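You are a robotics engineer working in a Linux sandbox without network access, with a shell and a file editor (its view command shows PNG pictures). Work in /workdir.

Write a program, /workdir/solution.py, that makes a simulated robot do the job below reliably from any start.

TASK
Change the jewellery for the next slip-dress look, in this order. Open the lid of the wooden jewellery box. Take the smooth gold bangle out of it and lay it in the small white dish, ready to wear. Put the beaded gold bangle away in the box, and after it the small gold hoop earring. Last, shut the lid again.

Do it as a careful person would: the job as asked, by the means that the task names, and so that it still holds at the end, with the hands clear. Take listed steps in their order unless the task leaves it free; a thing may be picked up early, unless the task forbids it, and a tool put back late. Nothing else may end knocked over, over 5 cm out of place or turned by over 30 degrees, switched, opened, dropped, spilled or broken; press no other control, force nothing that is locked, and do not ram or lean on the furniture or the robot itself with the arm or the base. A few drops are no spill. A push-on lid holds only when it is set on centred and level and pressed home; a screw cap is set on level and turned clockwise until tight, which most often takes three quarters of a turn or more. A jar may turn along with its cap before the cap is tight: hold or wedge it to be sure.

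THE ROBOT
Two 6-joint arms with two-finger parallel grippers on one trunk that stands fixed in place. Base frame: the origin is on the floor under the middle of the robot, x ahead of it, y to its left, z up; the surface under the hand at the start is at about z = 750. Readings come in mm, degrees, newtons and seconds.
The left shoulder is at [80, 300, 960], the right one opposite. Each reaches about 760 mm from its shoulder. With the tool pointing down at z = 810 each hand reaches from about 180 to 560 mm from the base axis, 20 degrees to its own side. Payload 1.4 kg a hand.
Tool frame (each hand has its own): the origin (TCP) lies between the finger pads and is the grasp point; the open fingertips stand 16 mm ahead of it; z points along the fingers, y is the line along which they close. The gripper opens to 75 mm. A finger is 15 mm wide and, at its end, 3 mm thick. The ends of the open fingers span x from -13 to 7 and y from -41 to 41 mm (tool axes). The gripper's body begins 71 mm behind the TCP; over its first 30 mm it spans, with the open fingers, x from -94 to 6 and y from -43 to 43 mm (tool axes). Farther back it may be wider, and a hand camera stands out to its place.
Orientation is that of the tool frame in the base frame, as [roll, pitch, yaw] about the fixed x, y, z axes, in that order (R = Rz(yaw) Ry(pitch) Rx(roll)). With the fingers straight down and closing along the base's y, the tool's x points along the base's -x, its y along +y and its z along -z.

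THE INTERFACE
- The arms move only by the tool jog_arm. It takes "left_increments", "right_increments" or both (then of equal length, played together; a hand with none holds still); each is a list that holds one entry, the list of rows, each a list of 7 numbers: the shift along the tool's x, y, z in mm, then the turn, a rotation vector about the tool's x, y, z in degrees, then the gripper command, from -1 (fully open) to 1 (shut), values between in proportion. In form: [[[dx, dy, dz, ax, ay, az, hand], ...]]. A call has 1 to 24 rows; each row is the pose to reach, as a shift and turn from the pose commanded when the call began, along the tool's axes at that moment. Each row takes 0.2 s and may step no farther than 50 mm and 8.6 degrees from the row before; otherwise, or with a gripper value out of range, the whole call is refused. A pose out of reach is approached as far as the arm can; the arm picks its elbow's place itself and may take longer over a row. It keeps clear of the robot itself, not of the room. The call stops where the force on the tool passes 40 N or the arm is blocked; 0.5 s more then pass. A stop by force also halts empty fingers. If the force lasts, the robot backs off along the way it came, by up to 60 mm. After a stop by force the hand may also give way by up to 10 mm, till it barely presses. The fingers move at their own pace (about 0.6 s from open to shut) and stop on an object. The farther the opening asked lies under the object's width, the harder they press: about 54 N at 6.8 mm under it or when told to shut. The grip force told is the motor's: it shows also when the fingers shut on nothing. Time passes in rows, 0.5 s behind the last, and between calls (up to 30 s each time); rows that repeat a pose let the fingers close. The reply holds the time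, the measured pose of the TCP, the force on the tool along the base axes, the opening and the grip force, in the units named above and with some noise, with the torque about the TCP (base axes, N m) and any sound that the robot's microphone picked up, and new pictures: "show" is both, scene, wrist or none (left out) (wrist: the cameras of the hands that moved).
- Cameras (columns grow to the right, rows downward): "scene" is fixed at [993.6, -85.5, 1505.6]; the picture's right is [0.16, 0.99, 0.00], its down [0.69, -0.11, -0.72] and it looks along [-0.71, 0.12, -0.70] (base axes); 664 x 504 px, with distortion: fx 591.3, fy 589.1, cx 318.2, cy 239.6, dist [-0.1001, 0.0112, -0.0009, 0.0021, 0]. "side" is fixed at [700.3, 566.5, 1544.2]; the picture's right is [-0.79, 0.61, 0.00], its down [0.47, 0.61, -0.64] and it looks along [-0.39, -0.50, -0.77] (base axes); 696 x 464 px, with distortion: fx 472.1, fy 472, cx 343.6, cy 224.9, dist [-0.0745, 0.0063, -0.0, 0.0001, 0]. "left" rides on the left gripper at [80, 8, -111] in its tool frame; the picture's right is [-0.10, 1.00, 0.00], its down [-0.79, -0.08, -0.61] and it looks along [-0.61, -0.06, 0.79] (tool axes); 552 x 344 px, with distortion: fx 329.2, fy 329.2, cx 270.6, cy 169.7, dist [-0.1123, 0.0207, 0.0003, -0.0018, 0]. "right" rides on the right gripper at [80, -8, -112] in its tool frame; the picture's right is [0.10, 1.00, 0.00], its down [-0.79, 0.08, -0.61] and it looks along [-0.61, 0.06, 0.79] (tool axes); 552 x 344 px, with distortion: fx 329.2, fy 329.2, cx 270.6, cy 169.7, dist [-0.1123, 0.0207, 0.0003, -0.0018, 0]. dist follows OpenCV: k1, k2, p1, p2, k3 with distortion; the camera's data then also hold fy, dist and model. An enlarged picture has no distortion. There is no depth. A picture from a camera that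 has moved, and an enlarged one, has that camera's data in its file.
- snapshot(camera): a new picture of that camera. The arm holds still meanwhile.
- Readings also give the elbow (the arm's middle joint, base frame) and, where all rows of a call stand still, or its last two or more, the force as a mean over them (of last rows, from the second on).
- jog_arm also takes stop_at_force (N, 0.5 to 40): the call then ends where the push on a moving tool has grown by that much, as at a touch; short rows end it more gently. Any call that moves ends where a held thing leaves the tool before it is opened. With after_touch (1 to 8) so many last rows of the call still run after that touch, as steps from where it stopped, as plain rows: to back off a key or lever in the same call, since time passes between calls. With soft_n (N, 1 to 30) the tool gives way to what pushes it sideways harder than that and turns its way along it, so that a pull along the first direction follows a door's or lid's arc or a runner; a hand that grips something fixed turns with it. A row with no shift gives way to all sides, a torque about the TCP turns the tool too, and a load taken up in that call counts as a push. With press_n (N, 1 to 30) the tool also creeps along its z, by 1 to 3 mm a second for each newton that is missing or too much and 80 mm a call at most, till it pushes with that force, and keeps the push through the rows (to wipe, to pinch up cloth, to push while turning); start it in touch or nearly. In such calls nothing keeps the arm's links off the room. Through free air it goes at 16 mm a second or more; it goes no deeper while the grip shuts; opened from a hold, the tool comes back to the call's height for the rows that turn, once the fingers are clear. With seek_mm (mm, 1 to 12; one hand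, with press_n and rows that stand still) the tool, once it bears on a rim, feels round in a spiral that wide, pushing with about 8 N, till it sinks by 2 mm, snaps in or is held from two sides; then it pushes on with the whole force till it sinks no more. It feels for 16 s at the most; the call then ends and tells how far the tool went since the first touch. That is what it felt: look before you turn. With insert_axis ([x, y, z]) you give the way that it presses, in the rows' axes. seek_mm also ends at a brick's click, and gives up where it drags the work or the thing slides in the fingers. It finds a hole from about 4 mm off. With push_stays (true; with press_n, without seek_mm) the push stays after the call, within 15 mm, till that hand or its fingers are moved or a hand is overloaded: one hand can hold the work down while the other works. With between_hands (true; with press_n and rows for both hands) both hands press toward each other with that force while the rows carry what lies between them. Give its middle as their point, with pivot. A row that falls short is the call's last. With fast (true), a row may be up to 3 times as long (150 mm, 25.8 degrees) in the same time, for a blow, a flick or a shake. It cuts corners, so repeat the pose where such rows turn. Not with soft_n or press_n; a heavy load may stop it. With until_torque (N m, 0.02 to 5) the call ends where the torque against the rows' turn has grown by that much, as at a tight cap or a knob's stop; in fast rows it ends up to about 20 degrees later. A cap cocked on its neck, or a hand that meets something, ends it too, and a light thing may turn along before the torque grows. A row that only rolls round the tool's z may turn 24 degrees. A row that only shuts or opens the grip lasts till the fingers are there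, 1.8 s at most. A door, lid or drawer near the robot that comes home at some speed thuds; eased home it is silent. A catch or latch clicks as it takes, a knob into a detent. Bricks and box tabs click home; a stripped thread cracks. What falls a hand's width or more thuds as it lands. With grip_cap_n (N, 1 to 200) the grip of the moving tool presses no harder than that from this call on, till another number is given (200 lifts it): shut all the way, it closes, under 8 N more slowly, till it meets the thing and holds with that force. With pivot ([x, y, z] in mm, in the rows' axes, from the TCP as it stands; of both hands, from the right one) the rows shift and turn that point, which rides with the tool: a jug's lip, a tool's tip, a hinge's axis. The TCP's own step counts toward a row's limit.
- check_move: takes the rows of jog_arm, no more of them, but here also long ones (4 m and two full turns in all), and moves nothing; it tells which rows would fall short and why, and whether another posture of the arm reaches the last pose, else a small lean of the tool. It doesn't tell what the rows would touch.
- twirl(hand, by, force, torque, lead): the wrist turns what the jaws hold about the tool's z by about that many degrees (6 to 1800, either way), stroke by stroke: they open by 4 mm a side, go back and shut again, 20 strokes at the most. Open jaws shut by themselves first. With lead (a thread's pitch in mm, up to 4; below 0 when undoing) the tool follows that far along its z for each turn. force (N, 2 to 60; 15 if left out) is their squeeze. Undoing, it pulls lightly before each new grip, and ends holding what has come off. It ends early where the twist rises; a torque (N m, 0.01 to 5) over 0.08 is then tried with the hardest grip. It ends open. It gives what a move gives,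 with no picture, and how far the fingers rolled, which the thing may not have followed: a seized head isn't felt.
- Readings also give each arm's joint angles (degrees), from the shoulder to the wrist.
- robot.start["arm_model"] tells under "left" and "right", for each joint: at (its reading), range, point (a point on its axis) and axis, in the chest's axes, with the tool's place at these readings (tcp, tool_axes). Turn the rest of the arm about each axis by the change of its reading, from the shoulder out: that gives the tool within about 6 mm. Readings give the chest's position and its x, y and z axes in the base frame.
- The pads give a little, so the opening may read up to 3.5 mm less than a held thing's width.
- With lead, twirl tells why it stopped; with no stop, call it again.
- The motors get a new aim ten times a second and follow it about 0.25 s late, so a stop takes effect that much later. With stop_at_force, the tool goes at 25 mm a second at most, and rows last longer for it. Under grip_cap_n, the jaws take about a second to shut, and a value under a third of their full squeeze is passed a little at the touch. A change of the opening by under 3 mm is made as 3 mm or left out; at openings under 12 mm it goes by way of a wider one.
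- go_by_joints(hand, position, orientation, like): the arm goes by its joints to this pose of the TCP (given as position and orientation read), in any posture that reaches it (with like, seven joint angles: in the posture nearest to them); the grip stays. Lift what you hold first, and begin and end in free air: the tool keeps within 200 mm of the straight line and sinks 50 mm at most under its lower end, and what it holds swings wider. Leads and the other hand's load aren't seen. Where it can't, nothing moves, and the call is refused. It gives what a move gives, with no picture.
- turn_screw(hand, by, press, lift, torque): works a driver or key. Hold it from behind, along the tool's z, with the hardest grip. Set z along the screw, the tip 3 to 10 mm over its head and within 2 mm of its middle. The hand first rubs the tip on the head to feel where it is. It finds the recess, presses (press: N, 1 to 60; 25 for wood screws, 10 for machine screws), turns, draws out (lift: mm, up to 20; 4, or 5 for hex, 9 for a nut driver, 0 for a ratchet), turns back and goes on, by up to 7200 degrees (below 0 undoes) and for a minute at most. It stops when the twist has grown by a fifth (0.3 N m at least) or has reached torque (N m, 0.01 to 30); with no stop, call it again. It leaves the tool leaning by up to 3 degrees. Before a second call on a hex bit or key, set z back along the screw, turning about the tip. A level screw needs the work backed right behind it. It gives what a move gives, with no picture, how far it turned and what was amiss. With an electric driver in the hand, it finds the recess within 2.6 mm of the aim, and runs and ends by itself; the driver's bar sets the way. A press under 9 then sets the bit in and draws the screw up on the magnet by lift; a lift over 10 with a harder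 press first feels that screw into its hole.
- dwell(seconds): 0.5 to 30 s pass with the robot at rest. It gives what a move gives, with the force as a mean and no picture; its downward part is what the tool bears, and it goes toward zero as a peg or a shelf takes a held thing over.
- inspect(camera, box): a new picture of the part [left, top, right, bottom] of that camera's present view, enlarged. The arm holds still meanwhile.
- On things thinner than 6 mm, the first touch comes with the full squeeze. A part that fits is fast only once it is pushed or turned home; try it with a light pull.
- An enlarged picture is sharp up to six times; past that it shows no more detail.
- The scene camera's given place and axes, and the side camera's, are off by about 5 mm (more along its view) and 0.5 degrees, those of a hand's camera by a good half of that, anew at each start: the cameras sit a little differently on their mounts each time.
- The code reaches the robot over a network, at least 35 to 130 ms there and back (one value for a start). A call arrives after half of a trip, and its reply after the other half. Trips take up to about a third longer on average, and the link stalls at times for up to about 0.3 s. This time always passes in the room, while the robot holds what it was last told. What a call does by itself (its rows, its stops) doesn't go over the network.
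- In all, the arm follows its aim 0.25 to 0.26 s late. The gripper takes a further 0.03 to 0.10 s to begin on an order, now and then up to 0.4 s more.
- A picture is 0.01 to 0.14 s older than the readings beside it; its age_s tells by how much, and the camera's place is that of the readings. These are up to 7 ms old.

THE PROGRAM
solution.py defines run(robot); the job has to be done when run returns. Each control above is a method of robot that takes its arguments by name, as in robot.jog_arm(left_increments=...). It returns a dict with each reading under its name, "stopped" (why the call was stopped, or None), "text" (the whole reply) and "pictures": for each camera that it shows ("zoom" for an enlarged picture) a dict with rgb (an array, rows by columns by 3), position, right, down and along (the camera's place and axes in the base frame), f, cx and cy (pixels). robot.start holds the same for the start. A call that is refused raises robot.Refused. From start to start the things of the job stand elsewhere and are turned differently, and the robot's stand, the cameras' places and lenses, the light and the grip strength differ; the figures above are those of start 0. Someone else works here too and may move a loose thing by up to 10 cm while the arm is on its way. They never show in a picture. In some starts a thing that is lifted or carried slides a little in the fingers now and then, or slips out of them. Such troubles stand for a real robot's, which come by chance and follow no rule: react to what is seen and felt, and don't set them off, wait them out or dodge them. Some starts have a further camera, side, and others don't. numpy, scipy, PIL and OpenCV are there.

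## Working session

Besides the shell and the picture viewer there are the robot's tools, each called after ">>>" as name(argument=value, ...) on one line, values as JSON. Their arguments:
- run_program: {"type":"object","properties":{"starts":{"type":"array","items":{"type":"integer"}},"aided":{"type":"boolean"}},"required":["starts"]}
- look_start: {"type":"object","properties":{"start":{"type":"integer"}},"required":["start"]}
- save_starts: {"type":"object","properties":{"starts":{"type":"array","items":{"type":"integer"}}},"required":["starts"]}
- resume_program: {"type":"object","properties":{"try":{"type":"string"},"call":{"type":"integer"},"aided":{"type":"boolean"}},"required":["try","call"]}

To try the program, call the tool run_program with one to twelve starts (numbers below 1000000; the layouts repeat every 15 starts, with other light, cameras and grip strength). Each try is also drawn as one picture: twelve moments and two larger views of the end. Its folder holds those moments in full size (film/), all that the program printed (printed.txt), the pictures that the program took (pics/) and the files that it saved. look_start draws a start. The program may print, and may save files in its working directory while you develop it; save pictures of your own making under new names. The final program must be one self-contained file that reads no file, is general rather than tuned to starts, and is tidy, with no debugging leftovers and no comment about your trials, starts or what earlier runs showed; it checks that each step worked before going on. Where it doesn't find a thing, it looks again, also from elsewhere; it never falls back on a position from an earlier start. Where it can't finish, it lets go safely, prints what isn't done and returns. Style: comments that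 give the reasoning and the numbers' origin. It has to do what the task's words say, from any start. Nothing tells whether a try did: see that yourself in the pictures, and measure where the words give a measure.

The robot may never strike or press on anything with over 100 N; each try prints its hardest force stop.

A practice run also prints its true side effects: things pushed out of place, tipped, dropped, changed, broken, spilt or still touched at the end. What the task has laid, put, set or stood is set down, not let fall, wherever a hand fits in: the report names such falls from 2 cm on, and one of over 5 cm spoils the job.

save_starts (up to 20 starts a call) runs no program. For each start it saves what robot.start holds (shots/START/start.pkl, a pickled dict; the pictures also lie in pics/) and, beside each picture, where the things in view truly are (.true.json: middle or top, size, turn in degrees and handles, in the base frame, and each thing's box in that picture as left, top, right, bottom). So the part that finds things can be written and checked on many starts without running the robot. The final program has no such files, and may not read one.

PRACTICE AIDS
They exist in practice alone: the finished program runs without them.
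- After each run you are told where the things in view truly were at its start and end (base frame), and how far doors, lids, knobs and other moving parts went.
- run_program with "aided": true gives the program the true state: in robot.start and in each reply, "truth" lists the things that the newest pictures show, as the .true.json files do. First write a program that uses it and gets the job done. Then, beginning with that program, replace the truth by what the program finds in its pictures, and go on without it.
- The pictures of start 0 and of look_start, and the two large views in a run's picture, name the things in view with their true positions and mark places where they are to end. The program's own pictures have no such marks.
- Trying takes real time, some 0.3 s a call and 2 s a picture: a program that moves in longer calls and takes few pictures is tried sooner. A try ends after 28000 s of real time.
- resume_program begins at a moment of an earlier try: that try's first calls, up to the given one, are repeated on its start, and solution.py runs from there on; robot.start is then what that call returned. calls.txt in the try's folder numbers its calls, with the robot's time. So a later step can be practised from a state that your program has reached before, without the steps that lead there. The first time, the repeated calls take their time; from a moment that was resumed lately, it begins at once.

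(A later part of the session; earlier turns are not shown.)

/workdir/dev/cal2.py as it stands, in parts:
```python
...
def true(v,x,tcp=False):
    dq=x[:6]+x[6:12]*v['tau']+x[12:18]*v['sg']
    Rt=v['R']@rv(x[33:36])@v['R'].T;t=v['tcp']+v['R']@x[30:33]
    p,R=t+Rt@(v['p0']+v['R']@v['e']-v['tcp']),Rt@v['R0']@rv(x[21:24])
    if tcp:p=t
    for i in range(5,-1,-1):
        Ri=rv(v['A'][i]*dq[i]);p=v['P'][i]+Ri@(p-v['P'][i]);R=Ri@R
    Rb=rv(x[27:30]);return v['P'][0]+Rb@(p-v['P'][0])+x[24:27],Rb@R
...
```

```bash
cd /workdir && ls -la . dev runs && cat dev/p1_base.py && cat dev/p2_box.py
```

```text
.:
total 40
drwxr-xr-x  7 agent agent 4096 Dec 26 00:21 .
drwxr-xr-x 22 root  root  4096 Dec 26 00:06 ..
drwxr-xr-x  3 agent agent 4096 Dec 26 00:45 dev
drwxr-xr-x  2 agent agent 4096 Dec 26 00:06 pics
drwxr-xr-x 11 agent agent 4096 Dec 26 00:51 runs
-rw-r--r--  1 agent agent  610 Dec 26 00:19 sheet.py
drwxr-xr-x 22 agent agent 4096 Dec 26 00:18 shots
-rw-r--r--  1 agent agent  857 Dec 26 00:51 solution.py
drwxr-xr-x  3 agent agent 4096 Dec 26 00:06 start0
-rw-r--r--  1 agent agent  609 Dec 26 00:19 tr.py

dev:
total 120
drwxr-xr-x 3 agent agent  4096 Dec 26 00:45 .
drwxr-xr-x 7 agent agent  4096 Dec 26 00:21 ..
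drwxr-xr-x 2 agent agent  4096 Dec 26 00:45 __pycache__
-rw-r--r-- 1 agent agent    43 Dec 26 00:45 build.sh
-rw-r--r-- 1 agent agent  1388 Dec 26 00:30 cal1.py
-rw-r--r-- 1 agent agent  2266 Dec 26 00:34 cal2.py
-rw-r--r-- 1 agent agent  2465 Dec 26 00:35 cal3.py
-rw-r--r-- 1 agent agent  1097 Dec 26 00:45 dbg.py
-rw-r--r-- 1 agent agent  1343 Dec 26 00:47 fric.py
-rw-r--r-- 1 agent agent  1818 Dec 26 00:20 kin.py
-rw-r--r-- 1 agent agent  1421 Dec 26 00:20 lib.py
-rw-r--r-- 1 agent agent   854 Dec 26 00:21 mont.py
-rw-r--r-- 1 agent agent  4569 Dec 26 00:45 p1_base.py
-rw-r--r-- 1 agent agent  6415 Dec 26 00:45 p2_box.py
-rw-r--r-- 1 agent agent 12687 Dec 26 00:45 p3_hand.py
-rw-r--r-- 1 agent agent   959 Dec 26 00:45 p5_job.py
-rw-r--r-- 1 agent agent 24630 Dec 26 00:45 prog.py
-rw-r--r-- 1 agent agent  5576 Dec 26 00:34 vis.py

runs:
total 44
drwxr-xr-x 11 agent agent 4096 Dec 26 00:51 .
drwxr-xr-x  7 agent agent 4096 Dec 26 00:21 ..
drwxr-xr-x  4 agent agent 4096 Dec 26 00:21 002_start0
drwxr-xr-x  4 agent agent 4096 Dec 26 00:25 003_start0
drwxr-xr-x  4 agent agent 4096 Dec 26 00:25 003_start2
drwxr-xr-x  4 agent agent 4096 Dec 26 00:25 003_start3
drwxr-xr-x  4 agent agent 4096 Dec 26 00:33 004_start3
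drwxr-xr-x  4 agent agent 4096 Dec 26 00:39 005_start3
drwxr-xr-x  4 agent agent 4096 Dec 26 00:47 006_start3
drwxr-xr-x  4 agent agent 4096 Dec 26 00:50 007_start3
drwxr-xr-x  4 agent agent 4096 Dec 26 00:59 008_start1
import cv2
import numpy as np
from scipy.linalg import block_diag
from scipy.ndimage import gaussian_filter1d, map_coordinates
from scipy.optimize import minimize
from scipy.spatial.transform import Rotation

TABLE = 750.0
UP = np.array([0.0, 0.0, 1.0])


class Trouble(Exception):
    """A step that could not be done."""


# ---------------------------------------------------------------------------------------------
# Poses: 4 x 4 matrices, mm and degrees
# ---------------------------------------------------------------------------------------------

def turn(rotvec):
    return cv2.Rodrigues(np.radians(np.asarray(rotvec, float)))[0]


def rotvec_of(R):
    return np.degrees(Rotation.from_matrix(R).as_rotvec())


def pose(p=(0, 0, 0), R=np.eye(3)):
    T = np.eye(4)
    T[:3, :3], T[:3, 3] = R, p
    return T


def about(point, rotvec, shift=(0, 0, 0)):
    """A turn about a point, then a shift."""
    R = turn(rotvec)
    return pose(np.asarray(point) - R @ point + shift, R)


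def inv(T):
    return pose(-T[:3, :3].T @ T[:3, 3], T[:3, :3].T)


def apply(T, points):
    return np.asarray(points, float) @ T[:3, :3].T + T[:3, 3]


def gap(A, B):
    """Shift and turn (base axes) that lead from pose A to pose B."""
    return np.r_[B[:3, 3] - A[:3, 3], rotvec_of(B[:3, :3] @ A[:3, :3].T)]


def between(A, B, s):
    d = gap(A, B) * s
    return pose(A[:3, 3] + d[:3], turn(d[3:]) @ A[:3, :3])


def raised(T, by):
    return pose(UP * by) @ T


def nearest_rotation(M):
    u, _, v = np.linalg.svd(np.asarray(M, float))
    return u @ v


def heading(degrees):
    return np.array([np.cos(np.radians(degrees)), np.sin(np.radians(degrees)), 0.0])


def attitude(yaw, lean, bank=0.0):
    """Fingers down, camera facing along yaw, then the fingers swung forward by lean.
    The lean is about the closing line, so both tips stay at one height."""
    return turn([0, 0, yaw]) @ turn([0, -lean, 0]) @ turn([bank, 0, 0]) @ np.diag([-1.0, 1, -1])


def tool_at(point, R, tool_point):
    """The tool pose that brings a point of the tool to a point in the room."""
    return pose(np.asarray(point, float) - R @ np.asarray(tool_point, float), R)


# ---------------------------------------------------------------------------------------------
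# Pictures
# ---------------------------------------------------------------------------------------------

class View:
    """A picture with its camera."""

    def __init__(self, picture):
        self.rgb = picture["rgb"]
        self.height, self.width = self.rgb.shape[:2]
        axes = np.transpose([picture["right"], picture["down"], picture["along"]])
        self.T = pose(picture["position"], nearest_rotation(axes))
        self.f = np.array([picture["f"], picture.get("fy", picture["f"])], float)
        self.centre = np.array([picture["cx"], picture["cy"]], float)
        self.dist = np.array(picture.get("dist", np.zeros(5)), float)
        self.hidden = np.zeros((self.height, self.width), np.uint8)

    def distort(self, n):
        x, y = n[..., 0], n[..., 1]
        r2 = np.minimum(x * x + y * y, 1.6)  # the polynomial folds back far outside the picture
        k1, k2, p1, p2 = self.dist[:4]
        g = 1 + k1 * r2 + k2 * r2 * r2
        return np.stack([x * g + 2 * p1 * x * y + p2 * (r2 + 2 * x * x),
                         y * g + p1 * (r2 + 2 * y * y) + 2 * p2 * x * y], -1)

    def project(self, points, T=None):
        c = apply(inv(self.T if T is None else T), points)
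        return self.distort(c[..., :2] / np.maximum(c[..., 2:], 1.0)) * self.f + self.centre

    def rays(self, pixels, T=None):
        seen = (np.asarray(pixels, float) - self.centre) / self.f
        n = seen.copy()
        for _ in range(8):
            n += seen - self.distort(n)
        R = (self.T if T is None else T)[:3, :3]
        return np.concatenate([n, np.ones(n.shape[:-1] + (1,))], -1) @ R.T

    def inside(self, pixels, margin=0):
        limit = np.array([self.width, self.height]) - 1 - margin
        return ((pixels >= margin) & (pixels <= limit)).all(-1)

    def outline(self, points, grow=0):
        """Mask of the convex hull of points in the room."""
        mask = np.zeros((self.height, self.width), np.uint8)
        hull = cv2.convexHull(np.clip(self.project(points), -3000, 3000).round().astype(np.int32))
        cv2.fillConvexPoly(mask, hull, 1)
        if grow:
            cv2.polylines(mask, [hull], True, 1, 2 * grow + 1)
        return mask


def sample(image, pixels):
    return map_coordinates(image, [pixels[..., 1], pixels[..., 0]], order=1, mode="nearest")


# ---------------------------------------------------------------------------------------------
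# The box. Its frame: origin under its middle, x from the tab to the hinge, z up.
# ---------------------------------------------------------------------------------------------

HINGE = np.array([60.0, 0.0, 50.0])
LID_OPEN = 105.0
# Lower corner, upper corner, radius of the edges, whether it swings with the lid.
BOX_PARTS = [((-60, -85, 0), (60, 85, 50), 2.5, False),
             ((-60, -85, 50), (60, 85, 58), 1.5, True),
             ((-78, -15, 51), (-58, 15, 57), 1.5, True)]


def box_frame(x, y, yaw):
    return pose([x, y, TABLE], turn([0, 0, yaw]))


def lid_swing(angle):
    return about(HINGE, [0, angle, 0])


def corners(low, high):
    return np.array([[x, y, z] for x in (low[0], high[0]) for y in (low[1], high[1])
                     for z in (low[2], high[2])], float)


def box_blocks(angle):
    """The parts shrunk by their edge radius: a rounded block is such a core, grown again."""
    return [(np.add(low, r), np.subtract(high, r), r, lid_swing(angle if swings else 0))
            for low, high, r, swings in BOX_PARTS]


def first_hit(blocks, origin, rays, grown=False):
    """How far along each ray the first block lies (inf: none)."""
    nearest = np.full(rays.shape[:-1], np.inf)
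    for low, high, r, T in blocks:
        o, d = apply(inv(T), origin), rays @ T[:3, :3] + 1e-9
        a, b = (low - r * grown - o) / d, (high + r * grown - o) / d
        enter, leave = np.minimum(a, b).max(-1), np.maximum(a, b).min(-1)
        nearest = np.where((enter < leave) & (enter > 0), np.minimum(enter, nearest), nearest)
    return nearest


def box_contour(view, T, angle):
    """Points on the box's outline (box frame) for a camera at T, and their outward normals."""
    blocks, points, normals = box_blocks(angle), [], []
    for low, high, r, part in blocks:
        c = corners(low, high)
        for i, j in [(i, i | bit) for bit in (1, 2, 4) for i in range(8) if not i & bit]:
            n = max(1, int(np.linalg.norm(c[j] - c[i]) / 4))
            line = apply(part, c[i] + np.outer((np.arange(n) + 0.5) / n, c[j] - c[i]))
            out = np.cross(line - T[:3, 3], part[:3, :3] @ (c[j] - c[i]))
            out /= np.linalg.norm(out, axis=1, keepdims=True)
            out *= np.sign(out[0] @ (line[0] - apply(part, (low + high) / 2)))
            reach = ((apply(part, c) - line[0]) @ out[0]).max()
            if reach < 0.01:  # the whole block lies on one side of this edge
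                points.append(line + r * out)
                normals.append(out)
    points, normals = np.vstack(points), np.vstack(normals)
    free = np.isinf(first_hit(blocks, T[:3, 3], points + 1.6 * normals - T[:3, 3], grown=True))
    return points[free], normals[free]


def warmth(rgb):
    """Red minus blue, relative to the brightness: wood and gold stand out from the grey table."""
    a = rgb.astype(np.float32)
    return (a[..., 0] - a[..., 2]) / (a.max(-1) + 25)


def box_edges(view, T, angle, reach):
    """Search up to reach pixels across the expected outline for the step from wood to table.
    Gives the model points, the pixels found, the picture normals, and how many were looked for."""
    points, out = box_contour(view, T, angle)
    pixels = view.project(points, T)
    normal = view.project(points + out, T) - pixels
    normal /= np.linalg.norm(normal, axis=1, keepdims=True) + 1e-9
    keep = view.inside(pixels, 4) & (sample(view.hidden, pixels) == 0)
    points, pixels, normal = points[keep], pixels[keep], normal[keep]
    steps = np.arange(-reach - 2, reach + 2.1, 0.5)
    lines = pixels[:, None] + steps[:, None] * normal[:, None]
    a = view.rgb.astype(np.float32)
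    drop = -2 * gaussian_filter1d(sample(a[..., 0] - a[..., 2], lines), 2, axis=1, order=1)
    drop[(sample(view.hidden, lines) > 0) | ~view.inside(lines)] = 0
    drop[:, :3] = drop[:, -3:] = 0
    rows, best = np.arange(len(points)), np.clip(drop.argmax(1), 1, len(steps) - 2)
    before, peak, after = drop[rows, best - 1], drop[rows, best], drop[rows, best + 1]
    offset = steps[best] + 0.25 * (before - after) / (before - 2 * peak + after - 1e-9)
    good = (peak > 3) & (before > 0) & (after > 0)  # 3 grey levels a pixel: above the grain
    return points[good], (pixels + offset[:, None] * normal)[good], normal[good], len(points)


def wood_map(view):
    """+1 on light wood, -1 elsewhere, 0 behind the fingers. The floor is warm too, but redder."""
    a = cv2.GaussianBlur(view.rgb, (0, 0), 1).astype(np.float32)
    wood = (warmth(a) > 0.17) & (a[..., 1] > 0.55 * a[..., 0])
    return np.where(view.hidden > 0, 0, 2.0 * wood - 1).astype(np.float32)


def box_match(view, wood, place):
    """Share of wood inside the shut box's outline, less that in a band around it (best: 2)."""
    pixels = view.project(apply(box_frame(*place), corners((-60, -85, 0), (60, 85, 58))))
    if not view.inside(pixels.mean(0)):
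        return -2.0
    middle, sums = pixels.mean(0), []
    for scale in (1.0, 1.25):
        hull = cv2.convexHull(((pixels - middle) * scale + middle).astype(np.float32))[:, 0]
        low = np.maximum(hull.min(0), 0).astype(int)
        part = wood[low[1]:int(hull[:, 1].max()) + 2, low[0]:int(hull[:, 0].max()) + 2]
        mask = np.zeros(part.shape, np.uint8)
        cv2.fillConvexPoly(mask, ((hull - low) * 16).astype(np.int32), 1, shift=4)
        sums.append(np.array([part[mask > 0].sum(), cv2.contourArea(hull)]))
    inner, band = sums[0], sums[1] - sums[0]
    return inner[0] / inner[1] - band[0] / band[1]


def spot_box(view, near=None):
    """Rough place (x, y, yaw) of the shut box and the match, anywhere in reach or near a guess."""
    wood = wood_map(view)
    if near is None:
        grid = [(x, y, yaw) for x in range(320, 660, 30) for y in range(-300, 301, 30)
                for yaw in (-45, 0, 45)]
    else:
        grid = [np.add(near, (x, y, 0)) for x in range(-45, 46, 15) for y in range(-45, 46, 15)]
    start = np.array(max(grid, key=lambda place: box_match(view, wood, place)), float)
    fit = minimize(lambda place: -box_match(view, wood, place), start, method="Nelder-Mead",
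                   options={"initial_simplex": start + np.vstack([np.zeros(3), 12 * np.eye(3)]),
                            "xatol": 0.5, "fatol": 0.002})
    x, y, yaw = fit.x
    return np.array([x, y, (yaw + 90) % 180 - 90]), -fit.fun
```

```bash
cd /workdir && cat dev/p3_hand.py && cat dev/p5_job.py && cat dev/build.sh dev/dbg.py dev/mont.py tr.py && cat solution.py
```

```text
# ---------------------------------------------------------------------------------------------
# One arm with its gripper and camera
# ---------------------------------------------------------------------------------------------

FULL_OPENING = 75.0
# A finger in the tool's axes, as the hand cameras show it: z, far edge x, thickness. The near
# edge runs straight at x = 6.
FINGER = [(16, -4, 3), (-8, -23, 6), (-48, -55, 22), (-71, -94, 24)]
TIP_MARK = (5.0, 1.5, 14.0)  # middle of a tip's last 40 square pixels: x, y past the pad, z
# Friction leaves each joint this many degrees behind its command, in the way it last moved.
JOINT_LAG = np.array([0.1, 0.75, 0.7, 0.38, 0.3, 0.3])
# What calibration estimates, with the spread expected of each: the box's x, y and yaw (these
# also take up the first joint's error), zero errors of the other five joints, height and two
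# tilts of the arm's foot, and the turn of the camera on its mount.
SPREAD = np.array([15, 15, 5, 2, 2, 2, 2, 4, 3, 0.5, 0.5, 0.3, 0.3, 0.3])
PLAY = np.array([0.8, 0.8, 0.8, 0.2, 0.2, 0.2])  # left over in each single view: mm, degrees


def tip_pixel(bright, guess):
    """Middle of the last 40 dark square pixels of a finger; a middle doesn't shift with blur."""
    u, v = np.round(guess).astype(int)
    window = bright[v - 30:v + 34, u - 36:u + 36]
    dark = window < (np.percentile(window, 4) + np.percentile(window, 75)) / 2
    labels = cv2.connectedComponents(dark.astype(np.uint8))[1]
    rows, columns = np.nonzero(labels == np.bincount(labels[-1], labels[-1] > 0).argmax())
    u, v = u - 36 + int(columns[rows <= rows.min() + 2].mean()), v - 30 + rows.min()
    window = bright[v - 4:v + 10, u - 12:u + 13].astype(float)
    high, low = np.median(window[:3]), np.percentile(window, 4)
    cover = np.clip((high - window) / max(high - low, 1), 0, 1)
    cover[cover < 0.12] = 0
    per_row = cover.sum(1)
    cover *= np.clip((40 - np.cumsum(per_row) + per_row) / (per_row + 1e-6), 0, 1)[:, None]
    rows, columns = np.indices(cover.shape)
    total = cover.sum() + 1e-9
    return np.array([(cover * columns).sum() / total + u - 12, (cover * rows).sum() / total + v - 4])


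class Hand:
    """Poses are true ones (readings corrected by the calibration) unless named as read."""

    def __init__(self, robot, side):
        self.robot, self.side = robot, side
        model = robot.start["arm_model"][side]
        real = [i for i, axis in enumerate(model["axis"]) if np.linalg.norm(axis) > 0.5]
        chest = pose(robot.start["chest position"],
                     nearest_rotation(np.transpose(robot.start["chest axes"])))
        self.q0, self.limits = np.array(model["at"])[real], np.array(model["range"])[real]
        self.points = apply(chest, np.array(model["point"])[real])
        self.axes = np.array(model["axis"])[real] @ chest[:3, :3].T
        self.axes /= np.linalg.norm(self.axes, axis=1, keepdims=True)
        self.tool0 = chest @ pose(model["tcp"], nearest_rotation(np.transpose(model["tool_axes"])))
        self.state, self.covariance = np.zeros(len(SPREAD)), np.diag(SPREAD ** 2.0)
        self.q, self.way, self.grip = self.q0, np.zeros(6), -1.0
        self.note(robot.start)
        self.home = raised(self.read, 30)
        self.mount = inv(self.read) @ View(robot.start["pictures"][side]).T
        self.mount_shift = np.zeros(3)

    # --- kinematics

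    def forward(self, q, jacobian=False):
        T, columns = np.eye(4), []
        for point, axis, angle in zip(self.points, self.axes, q - self.q0):
            columns.append((apply(T, point), T[:3, :3] @ axis))
            T = T @ about(point, axis * angle)
        T = T @ self.tool0
        if not jacobian:
            return T
        points, axes = np.array(columns).transpose(1, 0, 2)
        return T, np.vstack([np.radians(np.cross(axes, T[:3, 3] - points)).T, axes.T])

    def solve(self, T, q):
        """Joint angles for a pose as read, and the error left (mm; a degree counts as 3 mm)."""
        weight = np.array([1, 1, 1, 3, 3, 3.0])
        for _ in range(30):
            now, J = self.forward(q, True)
            error, J = gap(now, T) * weight, J * weight[:, None]
            if np.abs(error).max() < 0.02:
                break
            step = np.linalg.solve(J.T @ J + 0.02 * np.eye(6), J.T @ error)
            q = np.clip(q + step * min(1, 20 / np.abs(step).max()), *self.limits.T)
        return q, np.linalg.norm(error)

    def true_pose(self, q, state=None):
        s = self.state if state is None else state
        foot = about(self.points[0], [s[9], s[10], 0], UP * s[8])
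        return foot @ self.forward(q + np.r_[0, s[3:8]])

    def joints_for(self, T, q=None):
        """Joint readings at which the tool truly stands at T, and the error left."""
        s = self.state
        foot, zero = about(self.points[0], [s[9], s[10], 0], UP * s[8]), np.r_[0, s[3:8]]
        q, error = self.solve(inv(foot) @ T, (self.q if q is None else q) + zero)
        return q - zero, error

    def reaches(self, *poses):
        """In reach with room to spare: a nearly straight elbow follows its commands badly."""
        for T in poses:
            q, error = self.joints_for(T, self.q0)
            spare = np.minimum(q - self.limits[:, 0], self.limits[:, 1] - q)
            if error > 0.5 or (spare < [4, 4, 20, 4, 4, 4]).any():
                return False
        return True

    @property
    def pose(self):
        return self.true_pose(self.q)

    @property
    def box(self):
        return box_frame(*self.state[:3])

    # --- motion

    def note(self, reply):
        angles = reply[self.side + "_orientation"]
        self.read = pose(reply[self.side + "_position"],
                         Rotation.from_euler("xyz", angles, degrees=True).as_matrix())
        self.q = self.solve(self.read, self.q)[0]
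        self.opening = reply[self.side + "_opening"]
        self.reply = reply

    def jog(self, rows, **options):
        rows = [[float(v) for v in row] + [float(self.grip)] for row in rows]
        self.note(self.robot.jog_arm(**{self.side + "_increments": [rows]}, **options))
        return not self.reply["stopped"]

    def follow(self, poses, step=35.0):
        """Go through the poses, at most step mm a row; False if the arm was stopped on the way.
        Each joint is commanded ahead by its friction lag, so that it comes to rest on target."""
        path, last = [], self.pose
        for T in poses:
            d = gap(last, T)
            n = int(max(np.linalg.norm(d[:3]) / step, np.linalg.norm(d[3:]) / 6.0)) + 1
            path += [between(last, T, (i + 1) / n) for i in range(n)]
            last = T
        while path:
            q, rows = self.q, [np.zeros(6)]
            commanded = inv(self.forward(q + JOINT_LAG * self.way))
            while path and len(rows) < 24:
                ahead = self.joints_for(path[0], q)[0]
                way = np.clip(self.way + (ahead - q) / 0.15, -1, 1)
                row = gap(np.eye(4), commanded @ self.forward(ahead + JOINT_LAG * way))
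                d = row - rows[-1]
                part = max(np.linalg.norm(d[:3]) / 48, np.linalg.norm(d[3:]) / 8.2)  # row limits
                if part > 1:
                    rows.append(rows[-1] + d / part)
                else:
                    rows.append(row)
                    q, self.way = ahead, way
                    path.pop(0)
            if not self.jog(rows[1:] + rows[-1:]):
                self.way = np.zeros(6)
                return False
        return True

    def move(self, *poses, step=35.0):
        if not self.follow(poses, step):
            raise Trouble("the %s arm was stopped: %s" % (self.side, self.reply["stopped"]))

    def settle(self, T, step=20.0, within=1.0):
        """Move to T and correct until the readings agree; gives the distance left."""
        for _ in range(4):
            self.move(T, step=step)
            d = gap(self.pose, T)
            if np.linalg.norm(d[:3]) < within and np.linalg.norm(d[3:]) < within:
                break
        return np.linalg.norm(d[:3])

    def set_fingers(self, opening, force=None, rows=3):
        self.grip = 1 - 2 * opening / FULL_OPENING
        self.jog(np.zeros((rows, 6)), **({} if force is None else {"grip_cap_n": force}))
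        return self.opening

    # --- the hand's camera

    def camera_pose(self, q, state):
        """The mount's turn is taken about the fingertips, whose place in the picture is known."""
        return (self.true_pose(q, state) @ about([TIP_MARK[0], 0, TIP_MARK[2]], state[11:14],
                                                 self.mount_shift) @ self.mount)

    def place_view(self, view):
        view.T, view.tool = self.camera_pose(view.q, self.state), self.true_pose(view.q)
        view.hidden[:] = view.outline(apply(view.tool, corners((-94, -75, -75), (7, 75, -55))))
        for sign in (-1, 1):
            for pair in zip(FINGER, FINGER[1:]):
                points = [(x, sign * (view.opening / 2 + y), z) for z, far, thick in pair
                          for x in (6, far) for y in (0, thick)]
                view.hidden |= view.outline(apply(view.tool, points), grow=3)
        return view

    def look(self):
        view = View(self.robot.snapshot(camera=self.side)["pictures"][self.side])
        view.q, view.opening = self.solve(view.T @ inv(self.mount), self.q)[0], self.opening
        return self.place_view(view)

    def find_mount(self, views):
        """Where the camera truly sits, from where it sees the two fingertips. The fingers stay
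        put while the background changes, so the brightest of all pictures shows them cleanly."""
        bright = np.max([view.rgb.max(-1) for view in views], 0)
        view, half = views[0], views[0].opening / 2 + TIP_MARK[1]
        tips = np.array([[TIP_MARK[0], sign * half, TIP_MARK[2]] for sign in (-1, 1)])
        rays = view.rays([tip_pixel(bright, p) for p in view.project(tips, self.mount)], self.mount)
        across = [np.eye(3) - np.outer(d, d) / (d @ d) for d in rays]
        place = np.linalg.solve(sum(across), across[0] @ tips[0] + across[1] @ tips[1])
        shift = place - self.mount[:3, 3]
        if np.linalg.norm(across[0] @ (place - tips[0])) > 1.5 or np.linalg.norm(shift) > 16:
            return False
        self.mount_shift = shift
        return True

    def fit_box(self, view, angle, reaches=(6, 4, 3, 3), start=None, learn=True):
        """Fit the calibration to the box's outline in one view, as a step of a Kalman filter.
        Gives the share of the outline that agrees; only a good fit is learnt from."""
        n = len(self.state)

        def camera(x):  # in the box's frame; the last six numbers are this view's own play
            T = self.camera_pose(view.q, x[:n])
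            return inv(box_frame(*x[:3])) @ about(T[:3, 3], x[n + 3:], x[n:n + 3]) @ T

        prior = np.r_[self.state, np.zeros(6)]
        stiffness = np.linalg.inv(block_diag(self.covariance, np.diag(PLAY ** 2)))
        x = prior.copy()
        if start is not None:
            x[:3] = start
        for reach in reaches:
            points, pixels, normals, wanted = box_edges(view, camera(x), angle, reach)
            if len(points) < 25:
                return 0.0

            def misfit(x):
                return ((view.project(points, camera(x)) - pixels) * normals).sum(1)

            J = np.transpose([misfit(x + 0.01 * e) for e in np.eye(n + 6)] - misfit(x)) / 0.01
            for _ in range(3):
                r = misfit(x)
                # Neighbouring points err alike, so each counts as if it were 1.5 pixels unsure.
                weight = 1 / (1 + (r / (reach / 4)) ** 2) / 1.5 ** 2
                H = stiffness + J.T @ (J * weight[:, None])
                x = x - np.linalg.solve(H, J.T @ (weight * r) + stiffness @ (x - prior))
        agreed = (np.abs(misfit(x)) < 1.0).sum() / wanted
        view.fit = (agreed, wanted, x[n:], points, pixels)
        if learn and agreed > 0.55:
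            self.state, self.covariance = x[:n], np.linalg.inv(H)[:n, :n]
            self.place_view(view)
            view.T = self.box @ camera(x)
        return agreed

    def aim(self, target, R, distance, above=12.0):
        """A pose that shows the target so many degrees above the picture's middle, which is
        clear of the fingers."""
        ray = self.mount[:3, :3] @ turn([above, 0, 0]) @ UP
        return tool_at(target, R, self.mount[:3, 3] + distance * ray)

    def bearing(self, point):
        """Direction from the arm's foot to a point, in degrees."""
        d = np.asarray(point)[:2] - self.points[0, :2]
        return np.degrees(np.arctan2(d[1], d[0]))


def calibrate(hand, place):
    target = np.array([place[0], place[1], TABLE + 30])
    views = []
    inward = np.sign(-hand.points[0, 1])
    for yaw, lean, bank, distance in [(0, 0, 0, 330), (35, -10, 0, 300), (30, 15, 12, 300),
                                      (-30, 10, -12, 290), (-45, -5, 8, 320), (-10, 20, 0, 270)]:
        for more in range(0, 30, 4):
            R = attitude(hand.bearing(target) + inward * yaw, lean + more, inward * bank)
            T = hand.aim(target, R, distance)
            T[2, 3] = max(T[2, 3], TABLE + 105)
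            if hand.reaches(T):
                hand.move(T)
                views.append(hand.look())
                break
    ok = hand.find_mount(views)
    hand.state[:3] = place
    out = []
    for view in views:
        hand.place_view(view)
        start, match = spot_box(view, hand.state[:3])
        out.append((match, hand.fit_box(view, 0, (10, 6, 4, 3, 3), start)))
    return views, ok, out
cd /workdir/dev; cat p[0-9]_*.py > prog.py
import numpy as np,pickle,cv2
np.set_printoptions(precision=1,suppress=True,linewidth=170)
class Log:
    def __init__(s,robot): s.r=robot; s.start=robot.start; s.Refused=robot.Refused; s.L=[('start',{},robot.start)]; s.last=robot.start
    def __getattr__(s,n):
        f=getattr(s.r,n)
        def g(**k):
            o=f(**k); s.L.append((n,k,o)); s.last=o; return o
        return g
    def save(s): pickle.dump(s.L,open('log.pkl','wb'))
    def truth(s,name):
        for n,k,o in s.L[::-1]:
            for t in o.get('truth',[]):
                if t['name']==name and 'top' not in t: return t
_f=[None]
def log(*a):
    if _f[0] is None:_f[0]=open('log.txt','w')
    print(*a,file=_f[0],flush=True)
def draw(view,name):
    im=cv2.resize(view.rgb[...,::-1],None,fx=2,fy=2,interpolation=cv2.INTER_CUBIC)
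    c,_=cv2.findContours(cv2.resize(view.hidden,None,fx=2,fy=2),cv2.RETR_LIST,cv2.CHAIN_APPROX_NONE);cv2.drawContours(im,c,-1,(0,0,255),1)
    if hasattr(view,'fit'):
        for v in view.fit[4]: cv2.circle(im,tuple((v*2+1).astype(int)),1,(0,160,0),-1)
    cv2.imwrite(name+'.png',im)
import sys,cv2,numpy as np,os
def mont(files,out='/tmp/m.png',nc=3,w=552):
    ims=[]
    for f in files:
        im=cv2.imread(f) if isinstance(f,str) else f
        if im.shape[1]!=w: im=cv2.resize(im,(w,int(im.shape[0]*w/im.shape[1])),interpolation=cv2.INTER_AREA if im.shape[1]>w else cv2.INTER_CUBIC)
        if isinstance(f,str): cv2.putText(im,os.path.basename(f)[:-4],(5,15),0,.5,(0,255,0),1)
        ims.append(im)
    rows=[]
    for k in range(0,len(ims),nc):
        r=ims[k:k+nc];H=max(i.shape[0] for i in r)
        r=[np.pad(i,((0,H-i.shape[0]),(0,0),(0,0))) for i in r]+[np.zeros((H,w,3),np.uint8)]*(nc-len(r))
        rows.append(np.hstack(r))
    cv2.imwrite(out,np.vstack(rows))
if __name__=='__main__':
    a=sys.argv[1:];nc=3;w=552
    if a[0].isdigit(): nc=int(a.pop(0))
    if a[0].isdigit(): w=int(a.pop(0))
    mont(a,nc=nc,w=w)
import json,glob
def truth(i):
    T={}
    for f in sorted(glob.glob(f'shots/{i}/pics/*.true.json')):
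        for t in json.load(open(f))['things']:
            k=t['name']+('_top' if 'top' in t else '')
            if k=='scented candle': k+=str(t['centre'])
            T.setdefault(k,t)
    return T
if __name__=='__main__':
  for i in range(20):
    T=truth(i)
    print(i)
    for k in ['jewellery box','jewellery box lid','trinket dish','beaded bangle','hoop earring','plain bangle']:
        if k in T:
            print('   ',k,{a:b for a,b in T[k].items() if a not in('name','box','moves','tilt')})
import sys; sys.path.insert(0,'/workdir/dev')
import prog
from prog import *
from dbg import *
def run(robot):
    robot=Log(robot);LAG=prog.JOINT_LAG.copy()
    try:
        for side,p,A in (('right',[400,-60,880],attitude(0,38)),('left',[420,300,850],attitude(0,5)),('left',[480,-20,880],attitude(-30,28))):
          h=Hand(robot,side)
          if len(robot.L)>1:h.note(robot.last)
          h.move(pose(p,A))
          for sc in (0,.4,.65,.9):
            prog.JOINT_LAG=LAG*sc;rng=np.random.default_rng(0);E=[]
            for i in range(8):
                T=pose(np.add(p,rng.uniform(-25,25,3)),A);e=[]
                for k in range(5):
                    h.move(T,step=10);e.append(np.linalg.norm(gap(h.pose,T)[:3]))
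                E.append(e)
            log(side,sc,np.mean(E,0),np.max(E,0))
          h.move(h.home)
    finally: robot.save()
```

```bash
cd /workdir && ls runs/006_start3 runs/006_start3/pics | head -80; ls shots/0 shots/0/pics; python3 -c "
import json
d=json.load(open('shots/0/pics/000_scene.true.json'))
for t in d['things']: print(t)
print([k for k in d])
"
```

```text
runs/006_start3:
at.png
cal_left0.png
cal_left1.png
cal_left2.png
cal_left3.png
cal_left4.png
cal_left5.png
cal_right0.png
cal_right1.png
cal_right2.png
cal_right3.png
cal_right4.png
cal_right5.png
calls.txt
film
film.png
hands.pkl
log.pkl
log.txt
open0.png
open30.png
pics
pre.png
printed.txt
solution.py

runs/006_start3/pics:
000_left.json
000_left.png
000_right.json
000_right.png
000_scene.json
000_scene.png
000_side.json
000_side.png
002_left.json
002_left.png
004_left.json
004_left.png
007_left.json
007_left.png
009_left.json
009_left.png
012_left.json
012_left.png
014_left.json
014_left.png
018_right.json
018_right.png
020_right.json
020_right.png
023_right.json
023_right.png
025_right.json
025_right.png
028_right.json
028_right.png
030_right.json
030_right.png
038_right.json
038_right.png
045_right.json
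045_right.png
048_right.json
048_right.png
050_right.json
050_right.png
052_right.json
052_right.png
055_right.json
055_right.png
057_right.json
057_right.png
059_right.json
059_right.png
064_right.json
064_right.png
066_right.json
066_right.png
shots/0:
pics
start.pkl

shots/0/pics:
000_left.json
000_left.png
000_left.true.json
000_right.json
000_right.png
000_right.true.json
000_scene.json
000_scene.png
000_scene.true.json
000_side.json
000_side.png
000_side.true.json
{'name': 'jewellery box lid', 'centre': [479.0, -60.0, 804.0], 'handles': [[411.0, -60.0, 804.0]], 'moves': 'turns', 'axis': [0.0, 1.0, 0.0], 'pivot': [540.0, -60.0, 800.0], 'now': -0.0, 'shut_open': [0.0, 105.0], 'box': [216, 301, 341, 386]}
{'name': 'trinket dish', 'top': [350.0, 90.0, 754.0], 'size': [64.0, 55.0], 'yaw': -174.0}
{'name': 'beaded bangle', 'centre': [414.0, 343.0, 755.0], 'size': [83.0, 83.0, 14.0], 'yaw': -42.0, 'tilt': 0, 'foot_top_z': [748.0, 763.0], 'box': [490, 277, 536, 313]}
{'name': 'hoop earring', 'centre': [511.0, -277.0, 752.0], 'size': [35.0, 38.0, 6.0], 'yaw': -162.0, 'tilt': 0, 'foot_top_z': [749.0, 755.0], 'box': [121, 387, 146, 409]}
{'name': 'notebook cover', 'centre': [440.0, -423.0, 757.0], 'handles': [[440.0, -343.0, 754.0]], 'moves': 'turns', 'axis': [1.0, 0.0, 0.0], 'pivot': [440.0, -495.0, 764.0], 'now': 0.0, 'shut_open': [178.0, 0.0], 'box': [-22, 309, 105, 443]}
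{'name': 'green pen', 'centre': [463.0, -514.0, 763.0], 'size': [143.0, 13.0, 11.0], 'yaw': -1.0, 'tilt': 31, 'foot_top_z': [754.0, 771.0], 'box': [-36, 345, -8, 427]}
{'name': 'trinket dish', 'centre': [350.0, 90.0, 759.0], 'size': [108.0, 92.0, 18.0], 'yaw': -174.0, 'tilt': 0, 'foot_top_z': [750.0, 768.0], 'box': [330, 259, 387, 306]}
{'name': 'ribbon marker', 'centre': [305.0, -496.0, 733.0], 'corners': [[297.0, -496.0, 737.0], [297.0, -496.0, 737.0], [332.0, -497.0, 756.0], [332.0, -497.0, 756.0]], 'top_z': 756.0, 'box': [5, 306, 15, 320]}
{'name': 'jewellery box', 'centre': [480.0, -60.0, 775.0], 'size': [120.0, 170.0, 50.0], 'yaw': 0.0, 'tilt': 0, 'foot_top_z': [750.0, 800.0], 'box': [221, 369, 341, 404]}
{'name': 'open notebook', 'centre': [440.0, -575.0, 755.0], 'size': [214.0, 156.0, 9.0], 'yaw': 0.0, 'tilt': 0, 'foot_top_z': [750.0, 759.0], 'box': [-37, 320, 12, 442]}
{'name': 'scented candle', 'centre': [718.0, 297.0, 806.0], 'size': [88.0, 88.0, 100.0], 'yaw': -40.0, 'tilt': 0, 'foot_top_z': [756.0, 856.0], 'box': [533, 400, 625, 501]}
{'name': 'soft leather tie belt', 'centre': [757.0, -362.0, 768.0], 'corners': [[742.0, -324.0, 758.0], [717.0, -355.0, 761.0], [775.0, -402.0, 764.0], [797.0, -367.0, 771.0]], 'top_z': 790.0, 'own_corners': [[744.0, -378.0, 779.0], [769.0, -347.0, 776.0], [762.0, -343.0, 754.0], [737.0, -373.0, 754.0]], 'lies_open': 0.08}
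{'name': 'scented candle', 'centre': [762.0, 392.0, 806.0], 'size': [86.0, 86.0, 100.0], 'yaw': 0.0, 'tilt': 0, 'foot_top_z': [756.0, 856.0], 'box': [638, 418, 673, 472]}
{'name': 'round tray', 'centre': [775.0, 338.0, 757.0], 'size': [252.0, 249.0, 15.0], 'yaw': 0.0, 'tilt': 0, 'foot_top_z': [750.0, 765.0], 'box': [517, 417, 646, 511]}
{'name': 'spiral notepad', 'centre': [713.0, 84.0, 754.0], 'size': [125.0, 88.0, 9.0], 'yaw': -55.0, 'tilt': 0, 'foot_top_z': [750.0, 759.0], 'box': [353, 439, 470, 514]}
{'name': 'scented candle', 'centre': [815.0, 318.0, 800.0], 'size': [86.0, 86.0, 88.0], 'yaw': -75.0, 'tilt': 0, 'foot_top_z': [756.0, 844.0], 'box': [590, 481, 623, 508]}
['time_s', 'things']
```

View /workdir/start0/pics/000_side.png

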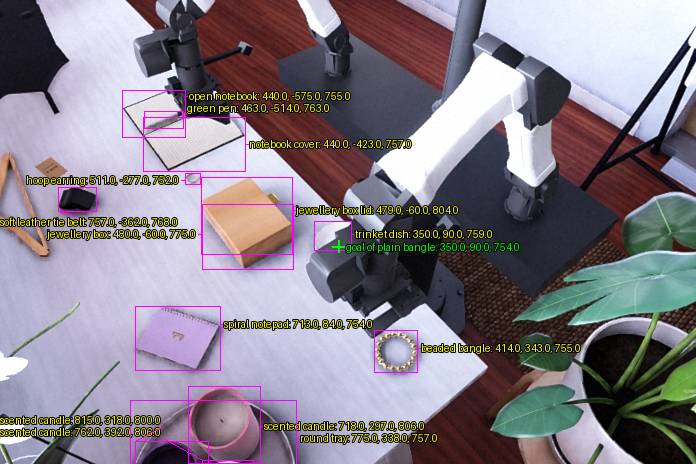

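```bash
cd /workdir && python3 dev/mont.py 3 552 runs/006_start3/pics/0{02,07,38,45,48,50,57,64,66}_*t.png; cat runs/006_start3/solution.py; cat runs/006_start3/log.txt | tail -40
```

```text
import sys; sys.path.insert(0,'/workdir/dev')
from prog import *
from dbg import *
def run(robot):
    robot=Log(robot)
    try:
        place,m=spot_box(View(robot.start['pictures']['scene']));log('scene',place,m)
        R=Hand(robot,'right');L=Hand(robot,'left')
        for h in (L,R):
            views,ok,out=calibrate(h,place);log(h.side,ok,h.mount_shift,np.array(out).T*100,'\n',h.state,np.sqrt(np.diag(h.covariance)))
            for i,v in enumerate(views): draw(v,f'cal_{h.side}{i}');log('  ',v.fit[:3] if hasattr(v,'fit') else None,v.q)
            if h is L: h.move(h.home)
        pickle.dump({h.side:{k:v for k,v in h.__dict__.items() if k not in('robot','reply')} for h in (L,R)},open('hands.pkl','wb'))
        h=R;A=attitude(h.state[2],38)
        def grip(a): return tool_at(apply(h.box@lid_swing(a),[-72,0,54]),A,[1,0,11])
        log([h.reaches(grip(a)) for a in (0,50,105)])
        h.set_fingers(55)
        pre=pose([-15,0,25])@grip(0)
        h.move(raised(pre,20),pre);log('err',gap(h.pose,pre));log(h.settle(pre))
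        v=h.look();log(h.fit_box(v,0),v.fit[:3],h.state);draw(v,'pre')
        h.move(grip(0),step=10);log('err',gap(h.pose,grip(0)));log(h.settle(grip(0)))
        v=h.look();draw(v,'at')
        log(h.set_fingers(0,10,8),h.reply['right_finger_force'],gap(h.pose,grip(0)))
        robot.snapshot(camera='right')
        for a0 in range(0,105,21):
            h.follow([grip(a0+d) for d in (5,10,15,21)],step=14)
            robot.snapshot(camera='right')
            log(a0+21,robot.truth('jewellery box lid')['now'],gap(h.pose,grip(a0+21)),h.opening,h.reply['right_contact_force'],h.reply['stopped'],[l for l in h.reply['text'].split('\n') if 'sound' in l or 'hear' in l])
        h.set_fingers(55,200)
        h.move(pose([-60,0,20])@h.pose)
        for yaw,lean,d in((0,0,300),(30,10,260)):
            h.move(h.aim(apply(h.box,[0,0,20]),attitude(yaw,lean),d,5))
            v=h.look();log(h.fit_box(v,105),v.fit[:3],h.state);draw(v,f'open{yaw}')
        log(robot.truth('jewellery box lid'));log([t for t in robot.last['truth'] if 'bangle' in t['name']])
        robot.inspect(camera='right',box=[130,40,410,215])
    finally: robot.save()
scene [468.8 -15.4  -0.4] 1.935008172480635
left True [-0.4  0.8 -2.3] [[168.9 160.  167.2 154.7 169.  152.8]
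 [ 92.5  94.4  88.4  96.9  87.2  91.5]] 
 [479.4  -6.7   0.2  -0.4   0.7   1.1   2.4   0.8   0.1   0.5  -0.2   0.    0.2   0.1] [1.8 1.4 0.8 0.7 0.7 0.5 0.3 0.9 2.5 0.4 0.4 0.2 0.2 0.3]
   (np.float64(0.9251700680272109), 147, array([-0., -0.,  0.,  0., -0., -0.])) [36.8 39.8 55.6 76.4 89.8 -0.8]
   (np.float64(0.9444444444444444), 180, array([ 0.1, -0.2, -0.2,  0. , -0. , -0.1])) [ 33.1  47.1  49.2  76.2  84.1 -39.2]
   (np.float64(0.8838709677419355), 155, array([ 0.2,  0.1,  0.2,  0. , -0. ,  0. ])) [ 23.3  47.8  53.6  73.9  68.1 -45.4]
   (np.float64(0.96875), 128, array([ 0.4, -0.3, -0.5, -0.1,  0. , -0. ])) [ 48.1  56.   36.5  84.2 108.   41.7]
   (np.float64(0.8716216216216216), 148, array([-0.1, -0.5, -0.4, -0.1,  0.1, -0.2])) [35.9 42.5 53.8 76.7 86.7 43.2]
   (np.float64(0.9148936170212766), 141, array([ 0. , -0. , -0.4,  0.1,  0.1,  0.1])) [39.1 30.1 86.6 43.5 93.7 11. ]
right True [-7.   1.4  3.5] [[172.4 150.5 157.7 160.4 174.9 157. ]
 [ 93.5  94.9  92.1  98.5  94.2  96.4]] 
 [478.7  -8.    0.1  -0.4   0.8  -0.5  -0.7  -2.7   0.6  -0.3  -0.1  -0.    0.   -0. ] [1.8 1.5 0.8 0.7 0.7 0.5 0.3 0.9 2.5 0.4 0.4 0.2 0.2 0.3]
   (np.float64(0.9347826086956522), 138, array([-0., -0., -0.,  0., -0.,  0.])) [34.2 34.6 64.3 73.2 89.9 -0.6]
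   (np.float64(0.9493670886075949), 158, array([ 0. ,  0. , -0.2, -0. , -0. ,  0. ])) [ 31.4  46.4  49.5  79.   86.1 -38.4]
   (np.float64(0.9214285714285714), 140, array([ 0.2, -0.2,  0.2, -0. , -0.1, -0. ])) [ 21.7  47.7  51.5  78.6  71.4 -44.3]
   (np.float64(0.9846153846153847), 130, array([ 0.3,  0.1, -0.4,  0. , -0. ,  0. ])) [ 45.9  48.1  51.5  77.6 108.   42.3]
   (np.float64(0.9416058394160584), 137, array([-0. ,  0.2, -0.2, -0. , -0. ,  0.1])) [30.9 42.9 51.3 80.9 83.3 41.2]
   (np.float64(0.9637681159420289), 138, array([-0. , -0.4, -0.1, -0.1,  0.1, -0.1])) [36.7 26.4 93.1 41.7 94.  11.6]
[True, True, True]
err [ 0.4  1.2  2.1  0.1 -0.1 -0. ]
3.523993618339709
0.8031496062992126 (np.float64(0.8031496062992126), 127, array([-0.4,  0.1, -0.4, -0.1,  0.1,  0.1])) [478.6  -7.9   0.4  -0.5   0.9  -0.6  -0.8  -3.    0.5  -0.4  -0.2  -0.1  -0.1  -0. ]
err [-2.  -4.2 -3.5 -0.3  0.5 -0.1]
1.8244526854735577
30.0 8.6 [-1.4 -1.1 -1.5 -0.1  0.3 -0.3]
21 20.5 [ 1.  -0.2  0.4 -0.4 -0.1  0.2] 29.6 [-2.9, -2.8, -3.7] None []
42 41.3 [ 2.5 -0.   1.4  0.5 -0.5  0. ] 29.6 [-3.1, -2.9, -2.7] None []
63 62.8 [ 1.7  1.   0.2  0.2 -0.5 -0.1] 29.6 [-4.9, -3.4, -1.9] None []
84 83.5 [ 1.6  1.3 -0.   0.1 -0.2 -0.2] 29.6 [-5.1, -5.1, -2.2] None []
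105 104.1 [-0.7 -0.8 -1.1 -0.  -0.3 -0.2] 30.0 [-6.8, -4.6, -2.7] None []
1.0 (np.float64(1.0), 92, array([ 0.3, -0.4, -0. , -0.1, -0.1, -0.1])) [478.6  -7.8   0.4  -0.5   0.9  -0.5  -0.8  -2.9   0.6  -0.5  -0.2  -0.1  -0.1  -0. ]
0.9801980198019802 (np.float64(0.9801980198019802), 101, array([-0.5, -0.9,  0.4, -0.2,  0. , -0.1])) [478.6  -7.6   0.3  -0.5   1.   -0.6  -0.8  -2.9   1.2  -0.5  -0.3  -0.1  -0.1  -0. ]
{'name': 'jewellery box lid', 'centre': [554.0, -7.0, 860.0], 'handles': [[566.0, -7.0, 927.0]], 'moves': 'turns', 'axis': [0.0, 1.0, 0.0], 'pivot': [540.0, -7.0, 800.0], 'now': 100.0, 'shut_open': [0.0, 105.0]}
[{'name': 'plain bangle', 'centre': [480.0, -7.0, 759.0], 'size': [72.0, 72.0, 8.0], 'yaw': 0.0, 'tilt': 0, 'foot_top_z': [755.0, 763.0]}, {'name': 'beaded bangle', 'centre': [410.0, 299.0, 755.0], 'size': [83.0, 83.0, 14.0], 'yaw': 33.0, 'tilt': 0, 'foot_top_z': [748.0, 763.0]}]
```

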